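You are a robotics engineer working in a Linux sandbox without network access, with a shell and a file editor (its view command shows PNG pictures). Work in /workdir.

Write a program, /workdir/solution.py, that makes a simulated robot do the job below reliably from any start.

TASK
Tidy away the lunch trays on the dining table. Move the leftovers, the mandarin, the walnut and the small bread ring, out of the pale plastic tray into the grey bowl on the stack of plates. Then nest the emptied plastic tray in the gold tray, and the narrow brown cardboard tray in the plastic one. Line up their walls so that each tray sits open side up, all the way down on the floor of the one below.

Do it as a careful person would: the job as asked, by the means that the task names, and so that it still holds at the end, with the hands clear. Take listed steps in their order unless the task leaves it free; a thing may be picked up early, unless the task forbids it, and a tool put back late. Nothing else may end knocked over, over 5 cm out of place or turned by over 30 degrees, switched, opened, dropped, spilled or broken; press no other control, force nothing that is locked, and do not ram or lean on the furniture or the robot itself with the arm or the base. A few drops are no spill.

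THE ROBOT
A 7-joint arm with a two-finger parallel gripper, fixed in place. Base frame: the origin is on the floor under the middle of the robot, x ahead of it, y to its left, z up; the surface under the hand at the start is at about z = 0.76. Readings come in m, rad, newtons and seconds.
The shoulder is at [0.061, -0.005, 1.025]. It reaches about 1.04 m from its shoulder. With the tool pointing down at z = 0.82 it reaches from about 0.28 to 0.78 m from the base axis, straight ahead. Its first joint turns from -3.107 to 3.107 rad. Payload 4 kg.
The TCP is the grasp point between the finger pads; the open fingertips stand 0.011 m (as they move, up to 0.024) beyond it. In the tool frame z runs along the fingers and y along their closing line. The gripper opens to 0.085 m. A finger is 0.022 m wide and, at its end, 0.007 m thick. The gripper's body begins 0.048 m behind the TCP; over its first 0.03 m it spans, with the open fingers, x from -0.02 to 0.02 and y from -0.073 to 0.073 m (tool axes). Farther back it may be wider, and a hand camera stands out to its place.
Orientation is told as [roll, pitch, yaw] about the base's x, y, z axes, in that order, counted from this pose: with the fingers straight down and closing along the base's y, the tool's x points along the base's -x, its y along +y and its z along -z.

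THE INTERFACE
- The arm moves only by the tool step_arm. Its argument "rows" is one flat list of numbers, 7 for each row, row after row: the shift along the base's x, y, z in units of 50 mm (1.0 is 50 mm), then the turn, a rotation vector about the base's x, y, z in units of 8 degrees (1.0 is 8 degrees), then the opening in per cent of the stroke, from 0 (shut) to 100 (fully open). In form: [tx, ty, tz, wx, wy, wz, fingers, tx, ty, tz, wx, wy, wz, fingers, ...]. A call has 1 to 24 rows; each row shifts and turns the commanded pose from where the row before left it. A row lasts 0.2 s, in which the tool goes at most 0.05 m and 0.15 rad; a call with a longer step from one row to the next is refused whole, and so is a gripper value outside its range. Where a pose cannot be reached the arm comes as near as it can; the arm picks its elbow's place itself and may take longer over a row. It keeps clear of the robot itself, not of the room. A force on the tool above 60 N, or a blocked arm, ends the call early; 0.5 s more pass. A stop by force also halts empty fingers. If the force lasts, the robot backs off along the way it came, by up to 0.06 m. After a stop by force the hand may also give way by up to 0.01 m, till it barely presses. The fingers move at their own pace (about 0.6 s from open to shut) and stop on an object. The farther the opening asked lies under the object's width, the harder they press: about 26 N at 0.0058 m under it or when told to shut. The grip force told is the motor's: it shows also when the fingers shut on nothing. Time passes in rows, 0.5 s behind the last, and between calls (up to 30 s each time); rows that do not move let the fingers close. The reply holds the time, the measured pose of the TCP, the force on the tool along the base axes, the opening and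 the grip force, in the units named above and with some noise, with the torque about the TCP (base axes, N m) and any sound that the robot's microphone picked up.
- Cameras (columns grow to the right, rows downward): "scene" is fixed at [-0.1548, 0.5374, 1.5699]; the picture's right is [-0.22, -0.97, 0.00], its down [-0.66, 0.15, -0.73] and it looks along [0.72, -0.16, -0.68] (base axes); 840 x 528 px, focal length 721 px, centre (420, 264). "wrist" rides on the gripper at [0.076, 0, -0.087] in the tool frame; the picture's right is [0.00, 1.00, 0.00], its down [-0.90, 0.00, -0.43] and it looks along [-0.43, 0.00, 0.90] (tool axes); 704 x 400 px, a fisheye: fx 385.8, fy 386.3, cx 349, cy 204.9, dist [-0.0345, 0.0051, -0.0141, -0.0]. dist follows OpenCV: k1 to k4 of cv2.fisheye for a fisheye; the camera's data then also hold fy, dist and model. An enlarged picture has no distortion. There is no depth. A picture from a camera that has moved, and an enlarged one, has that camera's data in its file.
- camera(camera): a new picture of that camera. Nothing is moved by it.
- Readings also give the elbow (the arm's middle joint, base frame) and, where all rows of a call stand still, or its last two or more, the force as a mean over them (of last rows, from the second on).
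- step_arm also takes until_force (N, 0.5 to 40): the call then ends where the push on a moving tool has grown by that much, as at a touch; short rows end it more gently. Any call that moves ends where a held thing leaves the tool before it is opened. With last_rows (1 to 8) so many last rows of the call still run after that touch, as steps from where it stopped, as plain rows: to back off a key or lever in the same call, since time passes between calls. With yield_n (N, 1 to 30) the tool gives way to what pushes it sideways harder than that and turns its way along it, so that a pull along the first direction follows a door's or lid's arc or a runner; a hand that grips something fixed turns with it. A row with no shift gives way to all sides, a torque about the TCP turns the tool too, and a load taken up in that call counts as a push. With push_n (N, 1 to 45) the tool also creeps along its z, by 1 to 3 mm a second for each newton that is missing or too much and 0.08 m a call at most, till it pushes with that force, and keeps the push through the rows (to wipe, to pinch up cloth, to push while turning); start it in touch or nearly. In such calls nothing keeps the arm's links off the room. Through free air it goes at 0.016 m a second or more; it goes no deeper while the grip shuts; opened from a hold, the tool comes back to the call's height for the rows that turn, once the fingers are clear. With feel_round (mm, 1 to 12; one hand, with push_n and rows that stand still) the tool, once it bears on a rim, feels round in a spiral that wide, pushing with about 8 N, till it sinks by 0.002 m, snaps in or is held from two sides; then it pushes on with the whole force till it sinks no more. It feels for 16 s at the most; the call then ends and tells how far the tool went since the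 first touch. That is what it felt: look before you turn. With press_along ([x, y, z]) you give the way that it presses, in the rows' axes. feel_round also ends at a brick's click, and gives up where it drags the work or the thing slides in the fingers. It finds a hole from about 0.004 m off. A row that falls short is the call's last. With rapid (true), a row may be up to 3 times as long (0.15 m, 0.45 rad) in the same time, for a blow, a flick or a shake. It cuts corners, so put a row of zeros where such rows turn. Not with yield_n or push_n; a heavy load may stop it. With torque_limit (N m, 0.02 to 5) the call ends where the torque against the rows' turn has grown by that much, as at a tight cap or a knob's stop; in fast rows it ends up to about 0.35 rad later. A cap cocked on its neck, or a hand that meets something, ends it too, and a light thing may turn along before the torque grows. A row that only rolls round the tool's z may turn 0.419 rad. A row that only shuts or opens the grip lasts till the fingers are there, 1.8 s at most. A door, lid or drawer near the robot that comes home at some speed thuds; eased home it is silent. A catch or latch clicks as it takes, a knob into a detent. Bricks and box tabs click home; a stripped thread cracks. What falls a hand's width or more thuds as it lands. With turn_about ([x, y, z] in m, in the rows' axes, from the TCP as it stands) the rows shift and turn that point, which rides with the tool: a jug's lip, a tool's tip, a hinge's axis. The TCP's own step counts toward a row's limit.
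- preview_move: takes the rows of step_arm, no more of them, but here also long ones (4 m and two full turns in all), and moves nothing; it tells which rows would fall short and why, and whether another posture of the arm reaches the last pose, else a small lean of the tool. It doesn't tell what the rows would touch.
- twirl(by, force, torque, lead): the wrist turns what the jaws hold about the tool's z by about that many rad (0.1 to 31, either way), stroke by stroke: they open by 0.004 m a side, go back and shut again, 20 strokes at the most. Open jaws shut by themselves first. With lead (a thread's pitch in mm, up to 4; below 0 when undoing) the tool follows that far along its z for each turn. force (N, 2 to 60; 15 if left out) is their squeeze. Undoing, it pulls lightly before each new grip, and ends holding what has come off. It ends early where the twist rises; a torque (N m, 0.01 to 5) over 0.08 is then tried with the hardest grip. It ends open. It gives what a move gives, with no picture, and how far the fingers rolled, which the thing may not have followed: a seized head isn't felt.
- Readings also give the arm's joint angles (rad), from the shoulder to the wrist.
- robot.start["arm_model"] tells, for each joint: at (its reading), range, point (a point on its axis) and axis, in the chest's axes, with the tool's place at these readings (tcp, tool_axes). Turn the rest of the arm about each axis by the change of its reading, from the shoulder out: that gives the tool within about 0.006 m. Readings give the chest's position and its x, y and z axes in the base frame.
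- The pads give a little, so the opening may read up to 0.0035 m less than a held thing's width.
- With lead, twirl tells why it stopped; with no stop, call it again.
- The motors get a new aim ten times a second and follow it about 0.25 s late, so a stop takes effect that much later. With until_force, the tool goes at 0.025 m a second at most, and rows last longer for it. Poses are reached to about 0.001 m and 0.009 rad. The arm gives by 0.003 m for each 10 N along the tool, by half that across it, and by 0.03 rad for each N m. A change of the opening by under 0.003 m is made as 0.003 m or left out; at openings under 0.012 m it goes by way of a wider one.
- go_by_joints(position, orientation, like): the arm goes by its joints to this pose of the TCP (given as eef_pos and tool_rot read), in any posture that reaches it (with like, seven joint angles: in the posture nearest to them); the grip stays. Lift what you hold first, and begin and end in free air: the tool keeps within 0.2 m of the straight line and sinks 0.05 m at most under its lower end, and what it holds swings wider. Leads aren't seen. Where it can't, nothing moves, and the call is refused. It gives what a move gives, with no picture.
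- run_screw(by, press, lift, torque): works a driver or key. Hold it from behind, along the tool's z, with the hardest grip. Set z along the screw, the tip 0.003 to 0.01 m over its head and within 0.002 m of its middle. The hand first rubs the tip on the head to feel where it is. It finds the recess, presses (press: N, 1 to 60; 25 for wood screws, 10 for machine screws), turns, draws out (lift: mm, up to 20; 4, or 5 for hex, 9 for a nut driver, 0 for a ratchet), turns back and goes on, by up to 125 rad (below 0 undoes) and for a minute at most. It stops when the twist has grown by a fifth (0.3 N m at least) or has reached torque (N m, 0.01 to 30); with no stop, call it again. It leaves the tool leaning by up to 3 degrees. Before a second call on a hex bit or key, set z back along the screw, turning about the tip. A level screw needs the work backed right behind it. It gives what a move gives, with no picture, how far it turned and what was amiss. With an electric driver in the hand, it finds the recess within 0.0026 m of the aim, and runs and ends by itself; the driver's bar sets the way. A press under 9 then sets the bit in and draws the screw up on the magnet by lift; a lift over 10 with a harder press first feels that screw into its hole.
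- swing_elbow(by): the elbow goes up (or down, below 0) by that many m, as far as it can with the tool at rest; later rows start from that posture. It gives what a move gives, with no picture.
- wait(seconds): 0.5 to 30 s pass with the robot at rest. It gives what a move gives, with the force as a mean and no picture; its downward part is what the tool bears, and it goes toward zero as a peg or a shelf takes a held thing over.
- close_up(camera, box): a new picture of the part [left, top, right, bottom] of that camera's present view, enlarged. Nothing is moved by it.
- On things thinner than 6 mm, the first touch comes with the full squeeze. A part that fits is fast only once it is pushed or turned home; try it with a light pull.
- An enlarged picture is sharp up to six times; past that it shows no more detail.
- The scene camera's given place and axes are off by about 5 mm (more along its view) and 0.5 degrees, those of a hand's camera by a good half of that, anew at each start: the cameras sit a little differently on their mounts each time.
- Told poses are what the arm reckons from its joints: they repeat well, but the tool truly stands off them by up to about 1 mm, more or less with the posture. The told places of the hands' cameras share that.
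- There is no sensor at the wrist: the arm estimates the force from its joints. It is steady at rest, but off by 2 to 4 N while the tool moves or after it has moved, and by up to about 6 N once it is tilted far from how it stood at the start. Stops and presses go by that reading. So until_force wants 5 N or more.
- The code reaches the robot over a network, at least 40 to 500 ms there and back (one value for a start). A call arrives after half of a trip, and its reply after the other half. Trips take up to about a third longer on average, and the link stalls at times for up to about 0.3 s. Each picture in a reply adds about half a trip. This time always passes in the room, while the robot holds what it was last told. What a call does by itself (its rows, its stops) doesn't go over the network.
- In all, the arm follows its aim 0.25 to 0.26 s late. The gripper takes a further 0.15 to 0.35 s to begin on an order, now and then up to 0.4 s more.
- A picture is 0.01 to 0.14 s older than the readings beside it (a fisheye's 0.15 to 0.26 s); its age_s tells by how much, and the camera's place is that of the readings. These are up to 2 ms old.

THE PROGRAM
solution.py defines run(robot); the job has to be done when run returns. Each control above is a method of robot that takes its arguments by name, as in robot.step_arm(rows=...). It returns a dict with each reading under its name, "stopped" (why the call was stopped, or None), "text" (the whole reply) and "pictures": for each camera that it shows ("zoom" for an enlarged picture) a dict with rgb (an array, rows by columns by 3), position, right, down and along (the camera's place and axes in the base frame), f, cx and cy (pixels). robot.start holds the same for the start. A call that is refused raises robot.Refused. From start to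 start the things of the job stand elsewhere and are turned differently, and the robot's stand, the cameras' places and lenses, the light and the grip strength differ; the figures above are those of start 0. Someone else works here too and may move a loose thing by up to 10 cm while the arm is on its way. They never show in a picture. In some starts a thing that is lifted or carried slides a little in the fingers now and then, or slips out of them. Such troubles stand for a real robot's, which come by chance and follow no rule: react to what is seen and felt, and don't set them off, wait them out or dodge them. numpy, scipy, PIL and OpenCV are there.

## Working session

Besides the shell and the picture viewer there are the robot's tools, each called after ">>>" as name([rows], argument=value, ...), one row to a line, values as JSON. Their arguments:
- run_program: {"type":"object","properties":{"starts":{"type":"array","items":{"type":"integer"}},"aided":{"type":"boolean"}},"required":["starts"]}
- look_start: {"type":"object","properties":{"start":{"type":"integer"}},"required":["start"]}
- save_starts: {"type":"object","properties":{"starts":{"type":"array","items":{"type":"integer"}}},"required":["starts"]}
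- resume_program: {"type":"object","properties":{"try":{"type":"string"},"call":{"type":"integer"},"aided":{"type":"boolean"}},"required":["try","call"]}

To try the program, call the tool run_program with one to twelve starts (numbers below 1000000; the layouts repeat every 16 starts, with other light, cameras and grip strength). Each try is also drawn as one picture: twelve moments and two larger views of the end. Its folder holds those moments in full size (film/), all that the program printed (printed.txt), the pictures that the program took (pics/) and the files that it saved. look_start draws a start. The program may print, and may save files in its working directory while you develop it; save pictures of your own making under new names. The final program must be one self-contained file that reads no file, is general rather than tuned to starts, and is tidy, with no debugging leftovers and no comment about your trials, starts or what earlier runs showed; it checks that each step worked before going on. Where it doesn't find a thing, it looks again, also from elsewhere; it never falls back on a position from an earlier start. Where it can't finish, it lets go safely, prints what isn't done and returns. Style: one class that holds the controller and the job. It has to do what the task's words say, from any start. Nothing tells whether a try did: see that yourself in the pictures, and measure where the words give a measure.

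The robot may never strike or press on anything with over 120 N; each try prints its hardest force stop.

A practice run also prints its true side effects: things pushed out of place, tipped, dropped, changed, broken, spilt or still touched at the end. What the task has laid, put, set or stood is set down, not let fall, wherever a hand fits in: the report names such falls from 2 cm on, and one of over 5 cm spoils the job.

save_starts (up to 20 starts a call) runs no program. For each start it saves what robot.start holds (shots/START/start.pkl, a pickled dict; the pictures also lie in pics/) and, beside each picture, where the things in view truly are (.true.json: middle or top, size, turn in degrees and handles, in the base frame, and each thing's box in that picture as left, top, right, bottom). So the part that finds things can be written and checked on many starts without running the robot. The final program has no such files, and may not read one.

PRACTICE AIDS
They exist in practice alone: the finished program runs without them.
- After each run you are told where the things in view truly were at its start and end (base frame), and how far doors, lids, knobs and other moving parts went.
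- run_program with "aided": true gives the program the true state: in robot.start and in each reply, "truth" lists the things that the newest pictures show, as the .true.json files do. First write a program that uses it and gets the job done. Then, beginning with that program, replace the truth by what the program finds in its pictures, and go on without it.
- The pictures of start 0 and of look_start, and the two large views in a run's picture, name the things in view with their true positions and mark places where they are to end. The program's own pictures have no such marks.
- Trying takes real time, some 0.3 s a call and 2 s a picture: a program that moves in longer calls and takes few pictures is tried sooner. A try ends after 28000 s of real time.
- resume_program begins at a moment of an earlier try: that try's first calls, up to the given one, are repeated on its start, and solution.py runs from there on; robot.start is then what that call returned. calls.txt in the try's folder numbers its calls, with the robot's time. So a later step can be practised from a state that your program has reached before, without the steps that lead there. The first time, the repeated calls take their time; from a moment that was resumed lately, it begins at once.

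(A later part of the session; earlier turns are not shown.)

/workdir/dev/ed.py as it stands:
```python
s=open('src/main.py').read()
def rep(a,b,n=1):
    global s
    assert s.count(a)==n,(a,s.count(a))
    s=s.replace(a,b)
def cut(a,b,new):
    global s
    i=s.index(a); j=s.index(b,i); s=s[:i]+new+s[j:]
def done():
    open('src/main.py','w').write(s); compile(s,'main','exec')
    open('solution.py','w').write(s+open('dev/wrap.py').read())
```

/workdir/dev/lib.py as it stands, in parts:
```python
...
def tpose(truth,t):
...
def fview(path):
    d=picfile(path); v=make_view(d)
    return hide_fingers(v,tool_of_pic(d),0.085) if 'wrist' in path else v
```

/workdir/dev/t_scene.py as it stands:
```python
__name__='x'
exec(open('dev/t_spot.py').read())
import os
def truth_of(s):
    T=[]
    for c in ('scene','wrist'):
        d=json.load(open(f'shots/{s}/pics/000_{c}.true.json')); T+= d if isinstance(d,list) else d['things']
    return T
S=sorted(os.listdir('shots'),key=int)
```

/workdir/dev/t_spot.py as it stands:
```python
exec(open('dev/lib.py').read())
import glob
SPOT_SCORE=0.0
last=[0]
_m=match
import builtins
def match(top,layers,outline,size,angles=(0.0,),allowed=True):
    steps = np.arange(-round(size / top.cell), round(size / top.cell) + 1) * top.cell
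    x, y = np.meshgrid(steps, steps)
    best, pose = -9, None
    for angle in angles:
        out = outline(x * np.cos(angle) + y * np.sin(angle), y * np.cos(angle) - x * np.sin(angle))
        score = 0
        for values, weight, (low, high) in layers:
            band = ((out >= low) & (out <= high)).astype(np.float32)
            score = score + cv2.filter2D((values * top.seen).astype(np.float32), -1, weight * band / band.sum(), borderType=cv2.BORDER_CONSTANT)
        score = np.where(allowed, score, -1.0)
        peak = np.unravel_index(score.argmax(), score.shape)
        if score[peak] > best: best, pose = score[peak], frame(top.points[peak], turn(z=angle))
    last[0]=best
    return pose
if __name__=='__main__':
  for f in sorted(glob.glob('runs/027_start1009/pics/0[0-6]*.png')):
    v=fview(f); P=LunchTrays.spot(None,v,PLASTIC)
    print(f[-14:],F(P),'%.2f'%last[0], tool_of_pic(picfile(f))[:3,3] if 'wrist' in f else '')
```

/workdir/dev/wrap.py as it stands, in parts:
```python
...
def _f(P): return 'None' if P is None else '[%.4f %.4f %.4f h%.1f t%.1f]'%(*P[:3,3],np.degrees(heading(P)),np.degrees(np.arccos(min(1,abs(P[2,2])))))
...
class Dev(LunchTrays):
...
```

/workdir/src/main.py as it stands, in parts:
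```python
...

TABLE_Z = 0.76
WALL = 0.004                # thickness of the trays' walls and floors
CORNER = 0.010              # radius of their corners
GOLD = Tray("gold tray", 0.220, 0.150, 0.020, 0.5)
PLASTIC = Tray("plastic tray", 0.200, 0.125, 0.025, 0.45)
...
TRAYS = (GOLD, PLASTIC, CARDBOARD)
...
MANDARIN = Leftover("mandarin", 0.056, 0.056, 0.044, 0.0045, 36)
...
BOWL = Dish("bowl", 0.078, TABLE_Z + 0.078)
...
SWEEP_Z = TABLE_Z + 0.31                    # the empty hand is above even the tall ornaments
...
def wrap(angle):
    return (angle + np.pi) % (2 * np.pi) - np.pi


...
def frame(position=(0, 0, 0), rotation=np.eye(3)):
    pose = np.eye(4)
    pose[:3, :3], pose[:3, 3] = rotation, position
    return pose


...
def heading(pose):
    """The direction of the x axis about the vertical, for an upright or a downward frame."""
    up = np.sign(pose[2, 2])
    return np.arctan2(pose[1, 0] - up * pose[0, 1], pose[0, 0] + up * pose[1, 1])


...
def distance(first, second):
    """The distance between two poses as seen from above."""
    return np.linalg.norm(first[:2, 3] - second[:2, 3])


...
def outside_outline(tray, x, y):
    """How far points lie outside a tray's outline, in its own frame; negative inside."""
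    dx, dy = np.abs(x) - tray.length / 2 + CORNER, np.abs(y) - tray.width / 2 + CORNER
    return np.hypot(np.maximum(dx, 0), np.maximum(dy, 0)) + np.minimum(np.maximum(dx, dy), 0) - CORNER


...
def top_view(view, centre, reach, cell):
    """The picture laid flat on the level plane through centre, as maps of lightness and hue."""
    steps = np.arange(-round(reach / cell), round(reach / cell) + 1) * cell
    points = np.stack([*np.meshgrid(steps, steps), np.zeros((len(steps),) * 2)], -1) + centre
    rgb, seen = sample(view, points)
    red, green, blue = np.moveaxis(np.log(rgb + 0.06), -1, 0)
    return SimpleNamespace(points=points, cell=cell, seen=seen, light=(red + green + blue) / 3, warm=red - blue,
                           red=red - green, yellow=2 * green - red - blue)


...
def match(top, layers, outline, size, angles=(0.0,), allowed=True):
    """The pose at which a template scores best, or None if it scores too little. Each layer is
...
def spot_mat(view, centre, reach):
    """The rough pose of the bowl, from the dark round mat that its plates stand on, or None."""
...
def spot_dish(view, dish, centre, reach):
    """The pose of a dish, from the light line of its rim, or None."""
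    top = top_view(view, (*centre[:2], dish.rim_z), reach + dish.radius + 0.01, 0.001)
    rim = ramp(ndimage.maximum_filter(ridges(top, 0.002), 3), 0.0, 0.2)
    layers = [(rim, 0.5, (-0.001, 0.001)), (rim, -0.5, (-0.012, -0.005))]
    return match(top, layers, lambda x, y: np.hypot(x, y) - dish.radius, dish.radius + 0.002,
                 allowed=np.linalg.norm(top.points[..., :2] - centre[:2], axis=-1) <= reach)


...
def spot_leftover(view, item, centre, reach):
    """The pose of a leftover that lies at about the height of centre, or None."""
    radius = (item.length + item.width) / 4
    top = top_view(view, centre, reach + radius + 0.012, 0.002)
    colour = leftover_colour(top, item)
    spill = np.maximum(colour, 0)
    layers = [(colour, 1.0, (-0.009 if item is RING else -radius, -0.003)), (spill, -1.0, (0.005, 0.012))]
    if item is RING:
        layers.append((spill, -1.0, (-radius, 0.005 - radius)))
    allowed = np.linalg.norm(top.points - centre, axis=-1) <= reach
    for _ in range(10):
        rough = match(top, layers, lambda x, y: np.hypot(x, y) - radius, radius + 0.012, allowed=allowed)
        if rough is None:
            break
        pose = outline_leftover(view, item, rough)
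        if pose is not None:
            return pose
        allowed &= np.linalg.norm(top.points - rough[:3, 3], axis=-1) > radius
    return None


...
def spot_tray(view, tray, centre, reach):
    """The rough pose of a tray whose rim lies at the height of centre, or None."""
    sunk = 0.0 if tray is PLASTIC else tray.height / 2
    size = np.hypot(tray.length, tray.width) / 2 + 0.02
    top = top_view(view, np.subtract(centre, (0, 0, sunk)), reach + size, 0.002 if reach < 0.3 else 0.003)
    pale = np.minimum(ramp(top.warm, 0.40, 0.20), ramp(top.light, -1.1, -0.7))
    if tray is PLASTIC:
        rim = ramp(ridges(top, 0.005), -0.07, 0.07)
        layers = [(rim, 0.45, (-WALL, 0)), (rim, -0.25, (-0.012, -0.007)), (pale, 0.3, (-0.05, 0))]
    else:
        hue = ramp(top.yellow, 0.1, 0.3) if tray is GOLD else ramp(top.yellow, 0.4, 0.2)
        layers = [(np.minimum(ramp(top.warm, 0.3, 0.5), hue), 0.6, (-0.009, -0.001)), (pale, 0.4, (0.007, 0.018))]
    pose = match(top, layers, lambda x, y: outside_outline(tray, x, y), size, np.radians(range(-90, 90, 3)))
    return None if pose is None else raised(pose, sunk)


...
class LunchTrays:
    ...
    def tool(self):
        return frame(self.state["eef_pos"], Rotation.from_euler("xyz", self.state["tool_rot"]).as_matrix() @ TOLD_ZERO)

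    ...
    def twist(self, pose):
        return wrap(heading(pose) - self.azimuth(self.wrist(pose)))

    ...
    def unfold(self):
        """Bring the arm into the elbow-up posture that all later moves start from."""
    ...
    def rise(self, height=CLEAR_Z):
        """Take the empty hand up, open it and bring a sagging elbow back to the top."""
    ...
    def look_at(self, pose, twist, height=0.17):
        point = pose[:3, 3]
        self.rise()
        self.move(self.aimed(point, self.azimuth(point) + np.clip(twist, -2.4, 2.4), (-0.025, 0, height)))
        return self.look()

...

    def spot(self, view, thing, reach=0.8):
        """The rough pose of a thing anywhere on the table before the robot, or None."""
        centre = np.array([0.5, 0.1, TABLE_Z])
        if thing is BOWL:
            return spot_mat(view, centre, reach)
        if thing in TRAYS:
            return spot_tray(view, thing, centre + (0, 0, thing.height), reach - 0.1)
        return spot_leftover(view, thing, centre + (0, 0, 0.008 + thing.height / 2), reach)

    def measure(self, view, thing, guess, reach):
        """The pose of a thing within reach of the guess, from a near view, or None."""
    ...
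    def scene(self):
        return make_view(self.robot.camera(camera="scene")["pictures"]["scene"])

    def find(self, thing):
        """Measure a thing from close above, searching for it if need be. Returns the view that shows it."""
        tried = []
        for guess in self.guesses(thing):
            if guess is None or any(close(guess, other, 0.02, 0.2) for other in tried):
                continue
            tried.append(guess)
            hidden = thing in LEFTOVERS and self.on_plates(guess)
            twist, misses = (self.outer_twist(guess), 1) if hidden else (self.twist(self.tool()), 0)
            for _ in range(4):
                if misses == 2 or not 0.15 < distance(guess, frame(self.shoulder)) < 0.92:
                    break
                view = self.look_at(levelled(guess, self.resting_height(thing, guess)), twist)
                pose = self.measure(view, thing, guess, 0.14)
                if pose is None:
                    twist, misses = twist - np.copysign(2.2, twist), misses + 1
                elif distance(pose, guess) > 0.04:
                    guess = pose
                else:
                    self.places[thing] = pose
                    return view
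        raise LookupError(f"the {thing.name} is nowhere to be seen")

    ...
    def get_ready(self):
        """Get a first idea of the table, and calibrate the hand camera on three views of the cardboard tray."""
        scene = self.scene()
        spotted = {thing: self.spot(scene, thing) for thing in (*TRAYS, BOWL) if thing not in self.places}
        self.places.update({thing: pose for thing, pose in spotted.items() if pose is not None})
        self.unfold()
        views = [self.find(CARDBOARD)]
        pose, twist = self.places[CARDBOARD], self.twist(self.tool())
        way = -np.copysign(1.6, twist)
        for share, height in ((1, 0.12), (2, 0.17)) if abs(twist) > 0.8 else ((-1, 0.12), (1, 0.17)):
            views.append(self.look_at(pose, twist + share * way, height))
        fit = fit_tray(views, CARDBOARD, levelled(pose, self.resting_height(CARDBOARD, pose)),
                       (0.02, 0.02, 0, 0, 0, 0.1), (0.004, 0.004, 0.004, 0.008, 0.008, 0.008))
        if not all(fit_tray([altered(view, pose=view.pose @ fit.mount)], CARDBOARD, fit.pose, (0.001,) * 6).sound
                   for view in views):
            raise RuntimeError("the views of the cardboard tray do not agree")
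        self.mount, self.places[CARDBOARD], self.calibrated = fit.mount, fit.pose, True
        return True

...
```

```bash
cd /workdir && python3 - <<'EOF'
exec(open('dev/ed.py').read())
rep('''    """The picture laid flat on the level plane through centre, as maps of lightness and hue."""
''','''    """The picture laid flat on the level plane through centre, as maps of lightness, hue and distance from it."""
''')
rep('''    return SimpleNamespace(points=points, cell=cell, seen=seen, light=(red + green + blue) / 3, warm=red - blue,
                           red=red - green, yellow=2 * green - red - blue)
''','''    return SimpleNamespace(points=points, cell=cell, seen=seen, light=(red + green + blue) / 3, warm=red - blue,
                           red=red - green, yellow=2 * green - red - blue, off=np.hypot(steps, steps[:, None]))
''')
rep('''    return match(top, layers, lambda x, y: np.hypot(x, y) - dish.radius, dish.radius + 0.002,
                 allowed=np.linalg.norm(top.points[..., :2] - centre[:2], axis=-1) <= reach)
''','''    return match(top, layers, lambda x, y: np.hypot(x, y) - dish.radius, dish.radius + 0.002, allowed=top.off <= reach)
''')
rep('''    allowed = np.linalg.norm(top.points - centre, axis=-1) <= reach
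''','''    allowed = top.off <= reach
''')
rep('''    pose = match(top, layers, lambda x, y: outside_outline(tray, x, y), size, np.radians(range(-90, 90, 3)))
''','''    pose = match(top, layers, lambda x, y: outside_outline(tray, x, y), size, np.radians(range(-90, 90, 3)),
                 allowed=top.off <= reach)
''')
rep('''    def spot(self, view, thing, reach=0.8):
        """The rough pose of a thing anywhere on the table before the robot, or None."""
        centre = np.array([0.5, 0.1, TABLE_Z])
        if thing is BOWL:
            return spot_mat(view, centre, reach)
        if thing in TRAYS:
            return spot_tray(view, thing, centre + (0, 0, thing.height), reach - 0.1)
        return spot_leftover(view, thing, centre + (0, 0, 0.008 + thing.height / 2), reach)
''','''    def in_range(self, pose):
        return pose is not None and 0.15 < distance(pose, frame(self.shoulder)) < 0.92

    def spot(self, view, thing):
        """The rough pose of a thing anywhere on the table before the robot, or None."""
        if thing is BOWL:
            return spot_mat(view, MIDDLE, 0.8)
        if thing is PLASTIC:
            return self.spot_plastic(view)
        if thing in TRAYS:
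            return spot_tray(view, thing, MIDDLE + (0, 0, thing.height), 0.7)
        return spot_leftover(view, thing, MIDDLE + (0, 0, 0.008 + thing.height / 2), 0.8)

    def spot_plastic(self, view):
        """The pale tray hardly stands out from afar. At first the mandarin marks it; any other sighting is
        checked from above the tall ornaments before the hand goes near."""
        rim = TABLE_Z + PLASTIC.height
        mandarin = None if MANDARIN in self.places else self.spot(view, MANDARIN)
        if mandarin is not None:
            return spot_tray(view, PLASTIC, (*mandarin[:2, 3], rim), 0.09)
        guess = spot_tray(view, PLASTIC, (*MIDDLE[:2], rim), 0.7)
        if not self.in_range(guess):
            return None
        self.rise(SWEEP_Z)
        return self.measure(self.look_at(guess, self.twist(self.tool()), SWEEP_Z - rim), PLASTIC, guess, 0.14)
''')
rep('''                if misses == 2 or not 0.15 < distance(guess, frame(self.shoulder)) < 0.92:
''','''                if misses == 2 or not self.in_range(guess):
''')
rep('''        scene = self.scene()
        spotted = {thing: self.spot(scene, thing) for thing in (*TRAYS, BOWL) if thing not in self.places}
        self.places.update({thing: pose for thing, pose in spotted.items() if pose is not None})
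        self.unfold()
''','''        scene = self.scene()
        self.unfold()
        spotted = {thing: self.spot(scene, thing) for thing in (*TRAYS, BOWL) if thing not in self.places}
        self.places.update({thing: pose for thing, pose in spotted.items() if self.in_range(pose)})
''')
rep('''TABLE_Z = 0.76
''','''TABLE_Z = 0.76
MIDDLE = np.array([0.5, 0.1, TABLE_Z])      # of the part of the table that is searched
''')
done()
EOF
cp runs/027_start1015/solution.py solution.py
awk 'length>120{print FNR": "length}' src/main.py
cat > dev/t_sp2.py <<'EOF'
exec(open('dev/t_scene.py').read())
SPOT_SCORE=0.35; match=_m
k=int(sys.argv[1])
class B(LunchTrays):
    def __init__(s): s.places={}; s.calibrated=False; s.shoulder=np.array([0.06,0,1.025])
for s in S[k::2]:
    T=truth_of(s); v=fview(f'shots/{s}/pics/000_scene.png'); P=B().spot(v,PLASTIC); Q=tpose(T,PLASTIC)
    far=max(distance(tpose(T,t),frame((0.06,0,0))) for t in (*TRAYS,BOWL))
    print(s,'None' if P is None else '%.0f %.0f'%(distance(P,Q)*1e3,abs(np.degrees(wrap(2*(heading(P)-heading(Q)))/2))),'%.2f'%far,'%.2f'%max(distance(tpose(T,t),frame(MIDDLE)) for t in TRAYS),flush=True)
EOF
(OMP_NUM_THREADS=1 python3 dev/t_sp2.py 0 >/tmp/c0 & OMP_NUM_THREADS=1 python3 dev/t_sp2.py 1 >/tmp/c1; wait); cat /tmp/c0 /tmp/c1 | wc -l; grep None /tmp/c0 /tmp/c1; for k in 2 3 4 5; do cat /tmp/c0 /tmp/c1 | sort -k$k -n -r | head -2; done; cat dev/wrap.py | head -70
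```

```text
76
227 25 0 0.69 0.28
224 21 0 0.72 0.30
9 18 0 0.69 0.28
8 4 0 0.77 0.33
8 4 0 0.77 0.33
248 9 0 0.77 0.33
6 10 0 0.59 0.51
246 10 0 0.59 0.51


# ======== dev wrapper
import pickle, time as _time
np.set_printoptions(precision=4,suppress=True,linewidth=220)
LOG=[]; DEPTH=[0]
def _f(P): return 'None' if P is None else '[%.4f %.4f %.4f h%.1f t%.1f]'%(*P[:3,3],np.degrees(heading(P)),np.degrees(np.arccos(min(1,abs(P[2,2])))))
_TN={'key tray':GOLD,'fridge egg tray':PLASTIC,'egg tray':CARDBOARD,'mandarin':MANDARIN,'walnut':WALNUT,'hard bread ring':RING,'sushka':RING,'laid bowl':BOWL,'soup bowl':BOWL}
TRUE={}
def _truth(rep,s):
    tr=rep.get('truth') or []
    if isinstance(tr,dict): tr=[o for v in tr.values() for o in v] if all(isinstance(v,list) for v in tr.values()) else list(tr.values())
    for o in tr:
        t=_TN.get(o['name'])
        if t is None: continue
        if t is BOWL: p=[*o.get('top',o.get('centre'))[:2],BOWL.rim_z]
        elif 'centre' in o: p=[*o['centre'][:2],o['centre'][2]+(t.height/2 if t in TRAYS else 0)]
        else: p=[*o['top'][:2],o['top'][2]-0.004+t.height]
        P=frame(p,turn(z=np.radians(o.get('yaw',0))+(np.pi/2 if t is PLASTIC else 0)))
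        if t in TRUE and t is not s.held and t not in s.__dict__.get('handled',()) and np.linalg.norm(P[:3,3]-TRUE[t][:3,3])>0.006: print('   MOVED',t.name,_f(TRUE[t]),'->',_f(P))
        TRUE[t]=P
        if t is not s.held: s.__dict__.setdefault('handled',set()).discard(t)
def _e(t,P):
    if P is None or t not in TRUE: return ''
    d=(P[:3,3]-TRUE[t][:3,3])*1e3
    return 'err(%.1f %.1f %.1f |%.1f)%s'%(*d,np.degrees(wrap(2*(heading(P)-heading(TRUE[t])))/2) if t in TRAYS or t is WALNUT else 0,' BIG' if np.hypot(*d[:2])>7 else '')
class Dev(LunchTrays):
    def take(s,t): super().take(t); s.__dict__.setdefault('handled',set()).add(t)
    def scene(s):
        rep=s.robot.camera(camera='scene'); _truth(rep,s); LOG.append(('scene',{},rep)); print('   scene',len(LOG)-1)
        return make_view(rep['pictures']['scene'])
    def spot(s,view,t,*a):
        P=super().spot(view,t,*a); print('   spot',t.name,_f(P),_e(t,P)); return P
    def follow(s,path,**o):
        try: return super().follow(path,**o)
        finally:
            r=s.state; E=s.tool(); T=path[-1]
            print('   mv t=%.1f n%d'%(r['t'],len(path)),_f(T),'e',np.round((E[:3,3]-T[:3,3])*1e3,1),'tw %.2f q3 %.2f q7 %.2f'%(s.twist(E),r['joint angles'][2],r['joint angles'][6]),'F',r['ft_force'],'ask %.1f gap %.1f/%.1f'%(s.opening*1e3,r['finger_gap']*1e3,r['gripper_force']),(r['stopped'] or '')[:70],[l for l in r['text'].split('\n') if 'sound' in l or 'hear' in l] or '')
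    def look(s):
        rep=s.robot.camera(camera='wrist')
        LOG.append(('look',{**{k:v for k,v in s.state.items() if k not in('pictures','truth')},'mount':s.mount,'places':{k.name:v for k,v in s.places.items()},'held':s.held and s.held.name,'in_hand':s.in_hand},rep)); print('   look',len(LOG)-1); _truth(rep,s)
        return hide_fingers(make_view(rep['pictures']['wrist'], s.mount), s.tool(), s.state["finger_gap"])
    def measure(s,view,thing,guess,reach):
        P=super().measure(view,thing,guess,reach); print('   measure',thing.name,_f(P),_e(thing,P)); return P
    def confirm(s,thing,view):
        super().confirm(thing,view); print('   confirm',thing.name,_f(s.places[thing]),_e(thing,s.places[thing]))
    def sight_held_tray(s):
        a=s.in_hand; v=super().sight_held_tray(); d=np.linalg.inv(a)@s.in_hand
        print('   held',_f(s.held_pose()),_e(s.held,s.held_pose()),'slid',np.round(d[:3,3]*1e3,1),np.round(np.degrees(rotvec(d[:3,:3])),1)); return v
    def attempt(s,step,*things):
        print('STEP',step.__name__,*[t.name for t in things],'t=%.1f'%s.state['t']); ok=super().attempt(step,*things)
        if not things: print('   mount',np.round(s.mount[:3,3]*1e3,1),np.round(rotvec(s.mount[:3,:3])*1e3,1))
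        return ok
_mt=measure_tray
def measure_tray(view,tray,*a):
    f=_mt(view,tray,*a); print('     fit',tray.name,_f(f.pose),'%.2f %d'%(f.support,f.count)); return f
def run(robot):
    try: Dev(robot).run()
    finally:
        print('TRUE END',*['\n   %s %s'%(t.name,_f(P)) for t,P in TRUE.items()])
        pickle.dump(LOG,open('log.pkl','wb')); print(' '*3000)
```

```bash
cd /workdir && cat > dev/fault5.py <<'EOF'


# ======== dev: forget the plastic tray, and mistake the napkins for it once
_nest=Dev.nest; _st=spot_tray; _F5={'forgot':0,'false':None}
def nest(s,tray):
    if _F5['forgot']<2 and (tray is PLASTIC)==(_F5['forgot']==0):
        _F5['forgot']+=1; P=s.places.pop(PLASTIC); print('   FORGET')
        if tray is PLASTIC:
            side=max((P@frame((0,k*0.26,0)) for k in(-1,1)),key=lambda Q:distance(Q,frame(s.shoulder)))
            _F5['false']=side
    return _nest(s,tray)
Dev.nest=nest
def spot_tray(view,tray,centre,reach):
    if tray is PLASTIC and reach>0.5 and _F5['false'] is not None:
        P,_F5['false']=_F5['false'],None; print('   FALSE',_f(P)); return P
    return _st(view,tray,centre,reach)
EOF
cat src/main.py dev/wrap.py dev/fault5.py > solution.py; cat dev/sum.sh; cat dev/p.sh
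```

```text
#!/bin/bash
# compact digest of runs
for d in "$@"; do echo "== $d"; sed 's/ *$//' $d/printed.txt | awk '
/^STEP/ {step=$0; shown=0; next}
/ spot / && step ~ /get_ready/ && !/None/ {next}
/FAULT|TRI|PLAN|MOVED|BIG|Starting this|Giving up|Not done|Traceback|Error|left the tool|blocked|sound|hear|slipped/ || (/ spot / && step !~ /get_ready/) || (/held \[/ && big($0)) || (/measure .* None/ && /tray|bowl/) { if(!shown){print step; shown=1}; print substr($0,1,210) }
function big(l,  a,n,i,s){ s=l; sub(/.*slid/,"",s); gsub(/[\[\]]/," ",s); n=split(s,a," "); for(i=1;i<=3;i++) if(a[i]>3||a[i]<-3) return 1; for(i=4;i<=6;i++) if(a[i]>2.5||a[i]<-2.5) return 1; return 0}
'; done
p () 
{ 
    sed 's/ *$//' $1/printed.txt | sed -E 's/ e \[[^]]*\] tw [-0-9.]+ q3 [-0-9.]+ q7 [-0-9.]+//' | awk -v a="$2" -v b="$3" '$0~a{on=1} on&&$0~b{exit} on' | cut -c1-170
}
```

>>> run_program(starts=[1009,202,237,254], aided=true)

```text
start 1009: the program ran to its end; ended at 258 s after 152 calls; force stops 0; side effects: none; picture: runs/031_start1009/film.png
truly, at the start (base frame, m): mandarin middle [0.545, 0.405, 0.785], turned -135.0 degrees; laid bowl top [0.337, 0.607, 0.778], turned -135.0 degrees; walnut middle [0.597, 0.288, 0.777], turned -135.0 degrees; hard bread ring middle [0.573, 0.347, 0.769], turned -135.0 degrees; fridge egg tray middle [0.573, 0.347, 0.772], turned -135.0 degrees; key tray top [0.566, 0.023, 0.764], turned -117.0 degrees; egg tray middle [0.423, 0.164, 0.771], turned 30.0 degrees; fridge egg tray top [0.573, 0.347, 0.764], turned -135.0 degrees; soup bowl middle [0.337, 0.607, 0.805], turned -135.0 degrees; side plate middle [0.347, 0.603, 0.779], turned -135.0 degrees; dinner plate middle [0.35, 0.603, 0.775], turned -135.0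 degrees; round place mat middle [0.346, 0.605, 0.762], turned -135.0 degrees
truly, at the end (base frame, m): mandarin middle [0.349, 0.628, 0.799], turned 27.0 degrees; fridge egg tray middle [0.57, 0.025, 0.777], turned 153.0 degrees; key tray top [0.566, 0.023, 0.764], turned -117.0 degrees; egg tray middle [0.57, 0.025, 0.779], turned 63.0 degrees; fridge egg tray top [0.57, 0.025, 0.768], turned 153.0 degrees; key tray middle [0.566, 0.023, 0.77], turned -117.0 degrees

start 202: the program ran to its end; ended at 336 s after 169 calls; force stops 0; side effects: none; picture: runs/031_start202/film.png
truly, at the start (base frame, m): mandarin middle [0.621, -0.049, 0.785], turned 180.0 degrees; laid bowl top [0.618, 0.241, 0.778], turned -180.0 degrees; walnut middle [0.576, -0.169, 0.777], turned 180.0 degrees; hard bread ring middle [0.6, -0.11, 0.769], turned -180.0 degrees; fridge egg tray middle [0.6, -0.11, 0.772], turned -180.0 degrees; key tray top [0.588, -0.357, 0.764], turned 5.0 degrees; egg tray middle [0.341, -0.141, 0.771], turned 17.0 degrees; fridge egg tray top [0.6, -0.11, 0.764], turned -180.0 degrees
truly, at the end (base frame, m): mandarin middle [0.639, 0.25, 0.799], turned -24.0 degrees; laid bowl top [0.618, 0.241, 0.778], turned 180.0 degrees; walnut middle [0.59, 0.254, 0.792], turned -172.0 degrees; fridge egg tray middle [0.586, -0.36, 0.777], turned 95.0 degrees; key tray top [0.588, -0.356, 0.764], turned 5.0 degrees; egg tray middle [0.587, -0.36, 0.779], turned 5.0 degrees; fridge egg tray top [0.586, -0.36, 0.768], turned 95.0 degrees; key tray middle [0.588, -0.356, 0.77], turned 5.0 degrees; pleated napkin middle [0.82, -0.144, 0.829], turned -127.0 degrees; pleated napkin middle [0.795, -0.104, 0.829], turned -172.0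 degrees; reed diffuser middle [0.9, -0.24, 0.885], turned -180.0 degrees; pleated napkin middle [0.866, -0.157, 0.829], turned -82.0 degrees; pleated napkin middle [0.808, -0.058, 0.829], turned 143.0 degrees; napkin stand middle [0.857, -0.095, 0.857], turned -172.0 degrees; pleated napkin middle [0.906, -0.132, 0.829], turned -37.0 degrees

start 237: the program ran to its end; ended at 292 s after 156 calls; force stops 0; side effects: none; picture: runs/031_start237/film.png
truly, at the start (base frame, m): mandarin middle [0.509, 0.44, 0.785], turned -135.0 degrees; laid bowl top [0.302, 0.643, 0.778], turned -135.0 degrees; walnut middle [0.562, 0.323, 0.777], turned -135.0 degrees; hard bread ring middle [0.537, 0.382, 0.769], turned -135.0 degrees; fridge egg tray middle [0.537, 0.382, 0.772], turned -135.0 degrees; key tray top [0.561, 0.068, 0.764], turned -125.0 degrees; egg tray middle [0.324, 0.197, 0.771], turned 111.0 degrees; fridge egg tray top [0.537, 0.382, 0.764], turned -135.0 degrees
truly, at the end (base frame, m): mandarin middle [0.31, 0.664, 0.799], turned 19.0 degrees; walnut middle [0.273, 0.628, 0.791], turned -126.0 degrees; fridge egg tray middle [0.563, 0.063, 0.777], turned 145.0 degrees; key tray top [0.561, 0.068, 0.764], turned -125.0 degrees; egg tray middle [0.564, 0.064, 0.779], turned 55.0 degrees; fridge egg tray top [0.563, 0.063, 0.768], turned 145.0 degrees; key tray middle [0.561, 0.068, 0.77], turned -125.0 degrees

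start 254: the program ran to its end; ended at 290 s after 164 calls; force stops 0; side effects: none; picture: runs/031_start254/film.png
truly, at the start (base frame, m): mandarin middle [0.621, -0.049, 0.785], turned 180.0 degrees; laid bowl top [0.618, 0.241, 0.778], turned 180.0 degrees; walnut middle [0.576, -0.169, 0.777], turned 180.0 degrees; hard bread ring middle [0.6, -0.11, 0.769], turned 180.0 degrees; fridge egg tray middle [0.6, -0.11, 0.772], turned 180.0 degrees; key tray top [0.44, -0.36, 0.764], turned 156.0 degrees; egg tray middle [0.392, -0.136, 0.771], turned -27.0 degrees; fridge egg tray top [0.6, -0.11, 0.764], turned 180.0 degrees; soup bowl middle [0.618, 0.241, 0.805], turned 180.0 degrees
truly, at the end (base frame, m): mandarin middle [0.639, 0.25, 0.799], turned -22.0 degrees; laid bowl top [0.618, 0.241, 0.778], turned 180.0 degrees; walnut middle [0.587, 0.25, 0.791], turned -169.0 degrees; hard bread ring middle [0.606, 0.208, 0.788], turned -143.0 degrees; fridge egg tray middle [0.443, -0.358, 0.777], turned 67.0 degrees; key tray top [0.44, -0.361, 0.764], turned 156.0 degrees; egg tray middle [0.443, -0.357, 0.779], turned -23.0 degrees; fridge egg tray top [0.443, -0.358, 0.768], turned 67.0 degrees; key tray middle [0.44, -0.361, 0.77], turned 156.0 degrees; pleated napkin middle [0.82, -0.145, 0.829], turned -127.0 degrees; pleated napkin middle [0.795, -0.104, 0.829], turned -172.0 degrees
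```

```bash
cd /workdir && cp src/main.py solution.py; . dev/p.sh; for r in runs/031_start1009 runs/031_start202 runs/031_start237 runs/031_start254; do echo "== $r"; sed 's/ *$//' $r/printed.txt | grep -E "FORGET|FALSE|spot |Starting|Giving|Not done|The leftovers|MOVED|measure.*(tray|bowl).*None|BIG" | cut -c1-130; sed 's/ *$//' $r/printed.txt | grep -A7 "TRUE END" | grep -E "mandarin|walnut|ring|bowl"; done; p runs/031_start202 FORGET 'confirm' | head -40
```

```text
== runs/031_start1009
   spot gold tray [0.5660 0.0340 0.7800 h63.0 t0.0] err(0.0 11.0 0.0 |0.0) BIG
   spot mandarin [0.5371 0.4166 0.7900 h-45.0 t0.0] err(-7.9 11.6 5.0 |0.0) BIG
   spot plastic tray [0.5671 0.3626 0.7850 h-45.0 t0.0] err(-5.9 15.6 0.0 |0.0) BIG
   spot cardboard tray [0.4220 0.1780 0.7820 h30.0 t0.0] err(-1.0 14.0 0.0 |0.0) BIG
   spot bowl [0.3400 0.6200 0.8380 h0.0 t0.0] err(3.0 13.0 0.0 |0.0) BIG
   FORGET
   FALSE [0.7570 0.5304 0.7858 h-45.3 t0.0]
   measure plastic tray None
   spot plastic tray None
   spot plastic tray [0.5714 0.3475 0.7860 h-45.2 t0.0] err(-1.6 0.5 1.0 |-0.2)
   FORGET
   spot plastic tray [0.5693 0.0220 0.7902 h63.1 t0.0] err(-0.7 1.0 1.2 |0.1)
The leftovers are in the bowl and the trays are nested.
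   mandarin [0.3490 0.6280 0.7990 h27.0 t0.0]
   bowl [0.3370 0.6070 0.8380 h-135.0 t0.0]
   walnut [0.3100 0.5990 0.7910 h52.0 t0.0]
   bread ring [0.3490 0.5770 0.7880 h-159.0 t0.0]
== runs/031_start202
   spot gold tray [0.5900 -0.3380 0.7800 h6.0 t0.0] err(2.0 19.0 0.0 |1.0) BIG
   spot mandarin [0.6189 -0.0313 0.7900 h50.0 t0.0] err(-2.1 17.7 5.0 |0.0) BIG
   spot plastic tray [0.6009 -0.0893 0.7850 h-90.0 t0.0] err(0.9 20.7 0.0 |0.0) BIG
   spot cardboard tray [0.3410 -0.1250 0.7820 h18.0 t0.0] err(-0.0 16.0 0.0 |1.0) BIG
   spot bowl [0.6200 0.2550 0.8380 h0.0 t0.0] err(2.0 14.0 0.0 |0.0) BIG
   FORGET
   FALSE [0.8592 -0.1096 0.7848 h-90.1 t0.0]
   measure plastic tray None
   spot plastic tray None
   measure plastic tray None
   spot plastic tray None
   spot plastic tray [0.5996 -0.1102 0.7836 h-90.1 t0.0] err(-0.4 -0.2 -1.4 |-0.1)
Starting this step again: the plastic tray slipped out of the fingers.
   FORGET
   spot plastic tray [0.5870 -0.3596 0.7894 h4.6 t0.0] err(-1.0 0.4 0.4 |-0.4)
The leftovers are in the bowl and the trays are nested.
   mandarin [0.6390 0.2500 0.7990 h-24.0 t0.0]
   bowl [0.6180 0.2410 0.8380 h180.0 t0.0]
   walnut [0.5900 0.2540 0.7920 h-172.0 t0.0]
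   bread ring [0.6060 0.2080 0.7880 h-142.0 t0.0]
== runs/031_start237
   spot gold tray [0.5540 0.0700 0.7800 h54.0 t0.0] err(-7.0 2.0 0.0 |-1.0) BIG
   spot mandarin [0.5054 0.4401 0.7900 h-50.0 t0.0] err(-3.6 0.1 5.0 |0.0)
   spot plastic tray [0.5274 0.3861 0.7850 h-45.0 t0.0] err(-9.6 4.1 0.0 |0.0) BIG
   spot cardboard tray [0.3140 0.2020 0.7820 h-69.0 t0.0] err(-10.0 5.0 0.0 |0.0) BIG
   spot bowl [0.3050 0.6500 0.8380 h0.0 t0.0] err(3.0 7.0 0.0 |0.0) BIG
   FORGET
   FALSE [0.7208 0.5666 0.7858 h-45.0 t0.0]
   measure plastic tray None
   spot plastic tray None
   measure plastic tray None
   spot plastic tray None
   spot plastic tray [0.5371 0.3827 0.7842 h-45.1 t0.0] err(0.1 0.7 -0.8 |-0.1)
   FORGET
   spot plastic tray [0.5645 0.0658 0.7895 h55.0 t0.0] err(-0.5 -0.2 0.5 |0.0)
The leftovers are in the bowl and the trays are nested.
   mandarin [0.3100 0.6640 0.7990 h19.0 t0.0]
   bowl [0.3020 0.6430 0.8380 h-135.0 t0.0]
   walnut [0.2730 0.6280 0.7910 h-126.0 t0.0]
   bread ring [0.3170 0.6110 0.7880 h-111.0 t0.0]
== runs/031_start254
   spot gold tray [0.4370 -0.3860 0.7800 h-24.0 t0.0] err(-3.0 -26.0 0.0 |0.0) BIG
   spot mandarin [0.6264 -0.0576 0.7900 h-105.0 t0.0] err(5.4 -8.6 5.0 |0.0) BIG
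   spot plastic tray [0.6024 -0.1196 0.7850 h-90.0 t0.0] err(2.4 -9.6 0.0 |0.0) BIG
   spot cardboard tray [0.3890 -0.1550 0.7820 h-27.0 t0.0] err(-3.0 -19.0 0.0 |0.0) BIG
   spot bowl [0.6250 0.2200 0.8380 h0.0 t0.0] err(7.0 -21.0 0.0 |0.0) BIG
   measure walnut [0.5942 0.2523 0.7915 h180.0 t0.0] err(7.2 2.3 0.5 |-11.0) BIG
   measure walnut [0.5935 0.2525 0.7915 h-5.0 t0.0] err(6.5 2.5 0.5 |-16.0) BIG
   FORGET
   FALSE [0.8607 -0.1107 0.7858 h-90.2 t0.0]
   measure plastic tray None
   spot plastic tray None
   measure plastic tray None
   spot plastic tray None
   spot plastic tray [0.6006 -0.1093 0.7842 h-90.2 t0.0] err(0.6 0.7 -0.8 |-0.2)
   FORGET
   spot plastic tray [0.4399 -0.3577 0.7895 h-23.6 t0.0] err(-1.1 -0.7 0.5 |-0.6)
The leftovers are in the bowl and the trays are nested.
   mandarin [0.6390 0.2500 0.7990 h-22.0 t0.0]
   bowl [0.6180 0.2410 0.8380 h180.0 t0.0]
   walnut [0.5870 0.2500 0.7910 h-169.0 t0.0]
   bread ring [0.6060 0.2080 0.7880 h-143.0 t0.0]
   FORGET
   mv t=166.5 n22 [0.5661 -0.3454 0.9500 h-162.7 t0.0] F [-2.6, 0.5, -0.2] ask 85.0 gap 85.1/0.1
   look 19
     fit gold tray [0.5870 -0.3564 0.7787 h4.5 t0.0] 1.00 120
   measure gold tray [0.5870 -0.3564 0.7787 h4.5 t0.0] err(-1.0 0.6 -1.3 |-0.5)
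   scene 20
   FALSE [0.8592 -0.1096 0.7848 h-90.1 t0.0]
   mv t=169.7 n4 [0.5661 -0.3450 1.0700 h-162.7 t0.3] F [-0.5, 0.8, 1.2] ask 85.0 gap 85.1/0.0
   mv t=174.6 n12 [0.7690 -0.1174 1.0562 h-136.2 t14.9] F [-2.9, -1.6, 0.5] ask 85.0 gap 85.1/0.0
   look 21
     fit plastic tray [0.8534 0.0046 0.7848 h10.2 t0.0] 0.23 64
   measure plastic tray None
   spot plastic tray None
   mv t=178.3 n1 [0.7686 -0.1171 1.0700 h-136.4 t15.0] F [-1.6, 2.2, 4.5] ask 85.0 gap 85.1/0.2
   mv t=181.6 n12 [0.5068 0.0602 1.0700 h-83.3 t0.0] F [-0.4, -1.1, 0.5] ask 85.0 gap 85.1/0.0
   look 22
   mv t=189.3 n17 [0.1019 0.2539 1.0700 h-4.7 t0.0] F [-0.2, -3.1, 2.5] ask 85.0 gap 85.1/0.0
   look 23
     fit plastic tray [-0.0259 0.2805 0.7850 h2.4 t0.0] 0.15 49
   measure plastic tray None
   spot plastic tray None
   scene 24
   mv t=203.0 n24 [0.5969 -0.1139 1.0700 h-94.8 t0.0] F [-2.2, -1.1, 3.8] ask 85.0 gap 85.1/0.0
   look 25
     fit plastic tray [0.5996 -0.1102 0.7836 h-90.1 t0.0] 0.90 201
   measure plastic tray [0.5996 -0.1102 0.7836 h-90.1 t0.0] err(-0.4 -0.2 -1.4 |-0.1)
   spot plastic tray [0.5996 -0.1102 0.7836 h-90.1 t0.0] err(-0.4 -0.2 -1.4 |-0.1)
   mv t=206.1 n4 [0.5976 -0.1351 0.9550 h-94.4 t0.0] F [-2.1, 0.0, 0.3] ask 85.0 gap 85.1/0.1
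   look 26
     fit plastic tray [0.5988 -0.1092 0.7843 h-90.0 t0.0] 0.90 203
   measure plastic tray [0.5988 -0.1092 0.7843 h-90.0 t0.0] err(-1.2 0.8 -0.7 |-0.0)
   mv t=209.3 n5 [0.5383 -0.1371 0.8490 h-90.0 t0.0] F [-3.1, 0.4, 1.9] ask 26.0 gap 26.4/0.0
   look 27
```

```bash
cd /workdir && cmp solution.py src/main.py && echo same && grep -c "dev wrapper\|FORGET" solution.py; cp src/main.py src/main_v5.py
```

```text
same
0
```

>>> run_program(starts=[3000,3001,3002,3003,3004,3005,3006,3007], aided=false)

```text
start 3000: the program ran to its end; ended at 260 s after 136 calls; force stops 0; side effects: none; picture: runs/032_start3000/film.png
truly, at the start (base frame, m): mandarin middle [0.545, 0.476, 0.785], turned -135.0 degrees; laid bowl top [0.337, 0.678, 0.778], turned -135.0 degrees; walnut middle [0.597, 0.359, 0.777], turned -135.0 degrees; hard bread ring middle [0.573, 0.417, 0.769], turned -135.0 degrees; fridge egg tray middle [0.573, 0.417, 0.772], turned -135.0 degrees; key tray top [0.78, 0.268, 0.764], turned 72.0 degrees; egg tray middle [0.411, 0.209, 0.771], turned -29.0 degrees; fridge egg tray top [0.573, 0.417, 0.764], turned -135.0 degrees; pleated napkin middle [0.706, 0.56, 0.829], turned -127.0 degrees; soup bowl middle [0.337, 0.678, 0.805], turned -135.0 degrees; pleated napkin middle [0.683, 0.601, 0.829], turned -172.0 degrees
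truly, at the end (base frame, m): mandarin middle [0.347, 0.707, 0.801], turned 25.0 degrees; laid bowl top [0.337, 0.678, 0.778], turned -135.0 degrees; walnut middle [0.311, 0.665, 0.791], turned -125.0 degrees; hard bread ring middle [0.35, 0.653, 0.787], turned -98.0 degrees; fridge egg tray middle [0.783, 0.267, 0.776], turned 162.0 degrees; key tray top [0.78, 0.268, 0.764], turned 72.0 degrees; egg tray middle [0.784, 0.267, 0.779], turned -108.0 degrees; fridge egg tray top [0.783, 0.267, 0.768], turned 162.0 degrees; key tray middle [0.78, 0.268, 0.77], turned 72.0 degrees; pleated napkin middle [0.752, 0.549, 0.829], turned -82.0 degrees; pleated napkin middle [0.706, 0.56, 0.829], turned -127.0 degrees; reed diffuser middle [0.877, 0.537, 0.885], turned -135.0 degrees; pleated napkin middle [0.794, 0.572, 0.829], turned -37.0 degrees; pleated napkin middle [0.683, 0.601, 0.829], turned -172.0 degrees; napkin stand middle [0.744, 0.61, 0.857], turned -127.0 degrees; pleated napkin middle [0.805, 0.618, 0.829], turned 8.0 degrees
The leftovers are in the bowl and the trays are nested.

start 3001: the program ran to its end; ended at 246 s after 149 calls; force stops 0; side effects: none; picture: runs/032_start3001/film.png
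truly, at the start (base frame, m): mandarin middle [0.509, 0.44, 0.785], turned -135.0 degrees; laid bowl top [0.302, 0.643, 0.778], turned -135.0 degrees; walnut middle [0.562, 0.323, 0.777], turned -135.0 degrees; hard bread ring middle [0.537, 0.382, 0.769], turned -135.0 degrees; fridge egg tray middle [0.537, 0.382, 0.772], turned -135.0 degrees; key tray top [0.689, 0.182, 0.764], turned -39.0 degrees; egg tray middle [0.39, 0.225, 0.771], turned -123.0 degrees; fridge egg tray top [0.537, 0.382, 0.764], turned -135.0 degrees; key tray middle [0.689, 0.182, 0.77], turned -39.0 degrees
truly, at the end (base frame, m): mandarin middle [0.308, 0.665, 0.799], turned 19.0 degrees; laid bowl top [0.302, 0.643, 0.778], turned -135.0 degrees; walnut middle [0.274, 0.633, 0.792], turned -126.0 degrees; hard bread ring middle [0.317, 0.61, 0.789], turned -86.0 degrees; fridge egg tray middle [0.694, 0.184, 0.777], turned -130.0 degrees; key tray top [0.689, 0.182, 0.764], turned -39.0 degrees; egg tray middle [0.694, 0.185, 0.779], turned 140.0 degrees; fridge egg tray top [0.694, 0.184, 0.768], turned -130.0 degrees; key tray middle [0.689, 0.182, 0.77], turned -39.0 degrees; pleated napkin middle [0.717, 0.513, 0.829], turned -82.0 degrees; pleated napkin middle [0.671, 0.524, 0.829], turned -127.0 degrees; reed diffuser middle [0.842, 0.502, 0.885], turned -135.0 degrees; pleated napkin middle [0.758, 0.537, 0.829], turned -37.0 degrees; pleated napkin middle [0.647, 0.566, 0.829], turned -172.0 degrees; napkin stand middle [0.708, 0.574, 0.857], turned -127.0 degrees; pleated napkin middle [0.769, 0.583, 0.829], turned 8.0 degrees
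Starting this step again: the cardboard tray slipped out of the fingers.
The leftovers are in the bowl and the trays are nested.

start 3002: the program ran to its end; ended at 301 s after 161 calls; force stops 0; side effects: none; picture: runs/032_start3002/film.png
truly, at the start (base frame, m): mandarin middle [0.621, -0.049, 0.785], turned 180.0 degrees; laid bowl top [0.618, 0.241, 0.778], turned 180.0 degrees; walnut middle [0.576, -0.169, 0.777], turned 180.0 degrees; hard bread ring middle [0.6, -0.11, 0.769], turned 180.0 degrees; fridge egg tray middle [0.6, -0.11, 0.772], turned 180.0 degrees; key tray top [0.588, -0.357, 0.764], turned 5.0 degrees; egg tray middle [0.341, -0.141, 0.771], turned 17.0 degrees; fridge egg tray top [0.6, -0.11, 0.764], turned 180.0 degrees; key tray middle [0.588, -0.357, 0.77], turned 5.0 degrees
truly, at the end (base frame, m): mandarin middle [0.639, 0.25, 0.799], turned 169.0 degrees; laid bowl top [0.618, 0.241, 0.778], turned 180.0 degrees; walnut middle [0.595, 0.262, 0.792], turned 162.0 degrees; hard bread ring middle [0.602, 0.217, 0.787], turned -156.0 degrees; fridge egg tray middle [0.587, -0.355, 0.776], turned 95.0 degrees; key tray top [0.588, -0.357, 0.764], turned 5.0 degrees; egg tray middle [0.588, -0.355, 0.779], turned 5.0 degrees; fridge egg tray top [0.587, -0.355, 0.768], turned 95.0 degrees; key tray middle [0.588, -0.357, 0.77], turned 5.0 degrees; pleated napkin middle [0.82, -0.145, 0.829], turned -127.0 degrees; pleated napkin middle [0.795, -0.104, 0.829], turned -172.0 degrees; reed diffuser middle [0.9, -0.241, 0.885], turned 180.0 degrees; pleated napkin middle [0.866, -0.157, 0.829], turned -82.0 degrees; pleated napkin middle [0.808, -0.058, 0.829], turned 143.0 degrees; napkin stand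 middle [0.857, -0.095, 0.857], turned -172.0 degrees; pleated napkin middle [0.906, -0.132, 0.829], turned -37.0 degrees
Starting this step again: the plastic tray slipped out of the fingers.
Starting this step again: the fingers missed the wall of the plastic tray.
The leftovers are in the bowl and the trays are nested.

start 3003: the program ran to its end; ended at 273 s after 140 calls; force stops 0; side effects: none; picture: runs/032_start3003/film.png
truly, at the start (base frame, m): mandarin middle [0.509, 0.44, 0.785], turned -135.0 degrees; laid bowl top [0.302, 0.643, 0.778], turned -135.0 degrees; walnut middle [0.562, 0.323, 0.777], turned -135.0 degrees; hard bread ring middle [0.537, 0.382, 0.769], turned -135.0 degrees; fridge egg tray middle [0.537, 0.382, 0.772], turned -135.0 degrees; key tray top [0.535, 0.057, 0.764], turned 67.0 degrees; egg tray middle [0.448, 0.211, 0.771], turned -139.0 degrees; fridge egg tray top [0.537, 0.382, 0.764], turned -135.0 degrees; soup bowl middle [0.302, 0.643, 0.805], turned -135.0 degrees
truly, at the end (base frame, m): mandarin middle [0.31, 0.669, 0.8], turned 25.0 degrees; laid bowl top [0.302, 0.643, 0.778], turned -135.0 degrees; walnut middle [0.276, 0.628, 0.791], turned -125.0 degrees; hard bread ring middle [0.314, 0.616, 0.787], turned -96.0 degrees; fridge egg tray middle [0.539, 0.058, 0.776], turned 157.0 degrees; key tray top [0.535, 0.057, 0.764], turned 67.0 degrees; egg tray middle [0.538, 0.058, 0.779], turned -113.0 degrees; fridge egg tray top [0.539, 0.058, 0.768], turned 157.0 degrees; key tray middle [0.535, 0.057, 0.77], turned 67.0 degrees
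The leftovers are in the bowl and the trays are nested.

start 3004: the program ran to its end; ended at 299 s after 139 calls; force stops 0; side effects: none; picture: runs/032_start3004/film.png
truly, at the start (base frame, m): mandarin middle [0.509, 0.511, 0.785], turned -135.0 degrees; laid bowl top [0.302, 0.714, 0.778], turned -135.0 degrees; walnut middle [0.562, 0.394, 0.777], turned -135.0 degrees; hard bread ring middle [0.537, 0.453, 0.769], turned -135.0 degrees; fridge egg tray middle [0.537, 0.453, 0.772], turned -135.0 degrees; key tray top [0.467, 0.15, 0.764], turned 28.0 degrees; egg tray middle [0.318, 0.352, 0.771], turned 137.0 degrees; fridge egg tray top [0.537, 0.453, 0.764], turned -135.0 degrees; key tray middle [0.467, 0.15, 0.77], turned 28.0 degrees
truly, at the end (base frame, m): mandarin middle [0.307, 0.743, 0.801], turned 20.0 degrees; walnut middle [0.276, 0.701, 0.791], turned -122.0 degrees; fridge egg tray middle [0.472, 0.148, 0.776], turned 118.0 degrees; key tray top [0.467, 0.15, 0.764], turned 28.0 degrees; egg tray middle [0.472, 0.148, 0.779], turned 28.0 degrees; fridge egg tray top [0.472, 0.148, 0.768], turned 118.0 degrees; key tray middle [0.467, 0.15, 0.77], turned 28.0 degrees
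The leftovers are in the bowl and the trays are nested.

start 3005: the program ran to its end; ended at 240 s after 140 calls; force stops 0; side effects: none; picture: runs/032_start3005/film.png
truly, at the start (base frame, m): mandarin middle [0.509, 0.44, 0.785], turned -135.0 degrees; laid bowl top [0.302, 0.643, 0.778], turned -135.0 degrees; walnut middle [0.562, 0.323, 0.777], turned -135.0 degrees; hard bread ring middle [0.537, 0.382, 0.769], turned -135.0 degrees; fridge egg tray middle [0.537, 0.382, 0.772], turned -135.0 degrees; key tray top [0.561, 0.068, 0.764], turned -125.0 degrees; egg tray middle [0.324, 0.197, 0.771], turned 111.0 degrees; fridge egg tray top [0.537, 0.382, 0.764], turned -135.0 degrees
truly, at the end (base frame, m): mandarin middle [0.309, 0.663, 0.799], turned 25.0 degrees; laid bowl top [0.302, 0.643, 0.778], turned -135.0 degrees; walnut middle [0.273, 0.627, 0.791], turned -124.0 degrees; hard bread ring middle [0.316, 0.61, 0.789], turned -95.0 degrees; fridge egg tray middle [0.559, 0.066, 0.776], turned 145.0 degrees; key tray top [0.557, 0.07, 0.764], turned -125.0 degrees; egg tray middle [0.56, 0.066, 0.779], turned 54.0 degrees; fridge egg tray top [0.559, 0.066, 0.768], turned 145.0 degrees; key tray middle [0.557, 0.07, 0.77], turned -125.0 degrees
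The leftovers are in the bowl and the trays are nested.

start 3006: the program ran to its end; ended at 282 s after 144 calls; force stops 0; side effects: none; picture: runs/032_start3006/film.png
truly, at the start (base frame, m): mandarin middle [0.621, -0.049, 0.785], turned 180.0 degrees; laid bowl top [0.618, 0.241, 0.778], turned -180.0 degrees; walnut middle [0.576, -0.169, 0.777], turned 180.0 degrees; hard bread ring middle [0.6, -0.11, 0.769], turned -180.0 degrees; fridge egg tray middle [0.6, -0.11, 0.772], turned -180.0 degrees; key tray top [0.44, -0.36, 0.764], turned 156.0 degrees; egg tray middle [0.392, -0.136, 0.771], turned -27.0 degrees; fridge egg tray top [0.6, -0.11, 0.764], turned -180.0 degrees
truly, at the end (base frame, m): mandarin middle [0.638, 0.253, 0.799], turned 169.0 degrees; laid bowl top [0.618, 0.241, 0.778], turned -180.0 degrees; walnut middle [0.587, 0.251, 0.791], turned -170.0 degrees; hard bread ring middle [0.604, 0.209, 0.788], turned -143.0 degrees; fridge egg tray middle [0.443, -0.358, 0.777], turned 66.0 degrees; key tray top [0.44, -0.361, 0.764], turned 156.0 degrees; egg tray middle [0.443, -0.358, 0.779], turned -24.0 degrees; fridge egg tray top [0.443, -0.358, 0.768], turned 66.0 degrees; key tray middle [0.44, -0.361, 0.77], turned 156.0 degrees; pleated napkin middle [0.82, -0.144, 0.829], turned -127.0 degrees; pleated napkin middle [0.795, -0.104, 0.829], turned -172.0 degrees
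The leftovers are in the bowl and the trays are nested.

start 3007: the program ran to its end; ended at 305 s after 177 calls; force stops 0; side effects: none; picture: runs/032_start3007/film.png
truly, at the start (base frame, m): mandarin middle [0.474, 0.476, 0.785], turned -135.0 degrees; laid bowl top [0.267, 0.678, 0.778], turned -135.0 degrees; walnut middle [0.527, 0.358, 0.777], turned -135.0 degrees; hard bread ring middle [0.502, 0.417, 0.769], turned -135.0 degrees; fridge egg tray middle [0.502, 0.417, 0.772], turned -135.0 degrees; key tray top [0.579, 0.138, 0.764], turned 166.0 degrees; egg tray middle [0.303, 0.225, 0.771], turned -79.0 degrees; fridge egg tray top [0.502, 0.417, 0.764], turned -135.0 degrees
truly, at the end (base frame, m): mandarin middle [0.274, 0.707, 0.801], turned 27.0 degrees; laid bowl top [0.267, 0.678, 0.778], turned -135.0 degrees; walnut middle [0.242, 0.663, 0.791], turned -124.0 degrees; hard bread ring middle [0.28, 0.653, 0.787], turned 156.0 degrees; fridge egg tray middle [0.576, 0.144, 0.776], turned -105.0 degrees; key tray top [0.579, 0.138, 0.764], turned 166.0 degrees; egg tray middle [0.577, 0.144, 0.779], turned -15.0 degrees; fridge egg tray top [0.576, 0.144, 0.768], turned -105.0 degrees; key tray middle [0.579, 0.138, 0.77], turned 166.0 degrees; pleated napkin middle [0.635, 0.56, 0.829], turned -127.0 degrees; pleated napkin middle [0.682, 0.548, 0.829], turned -82.0 degrees
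Starting this step again: the bread ring is not where it was.
Starting this step again: the gold tray is not where it was.
The leftovers are in the bowl and the trays are nested.
```

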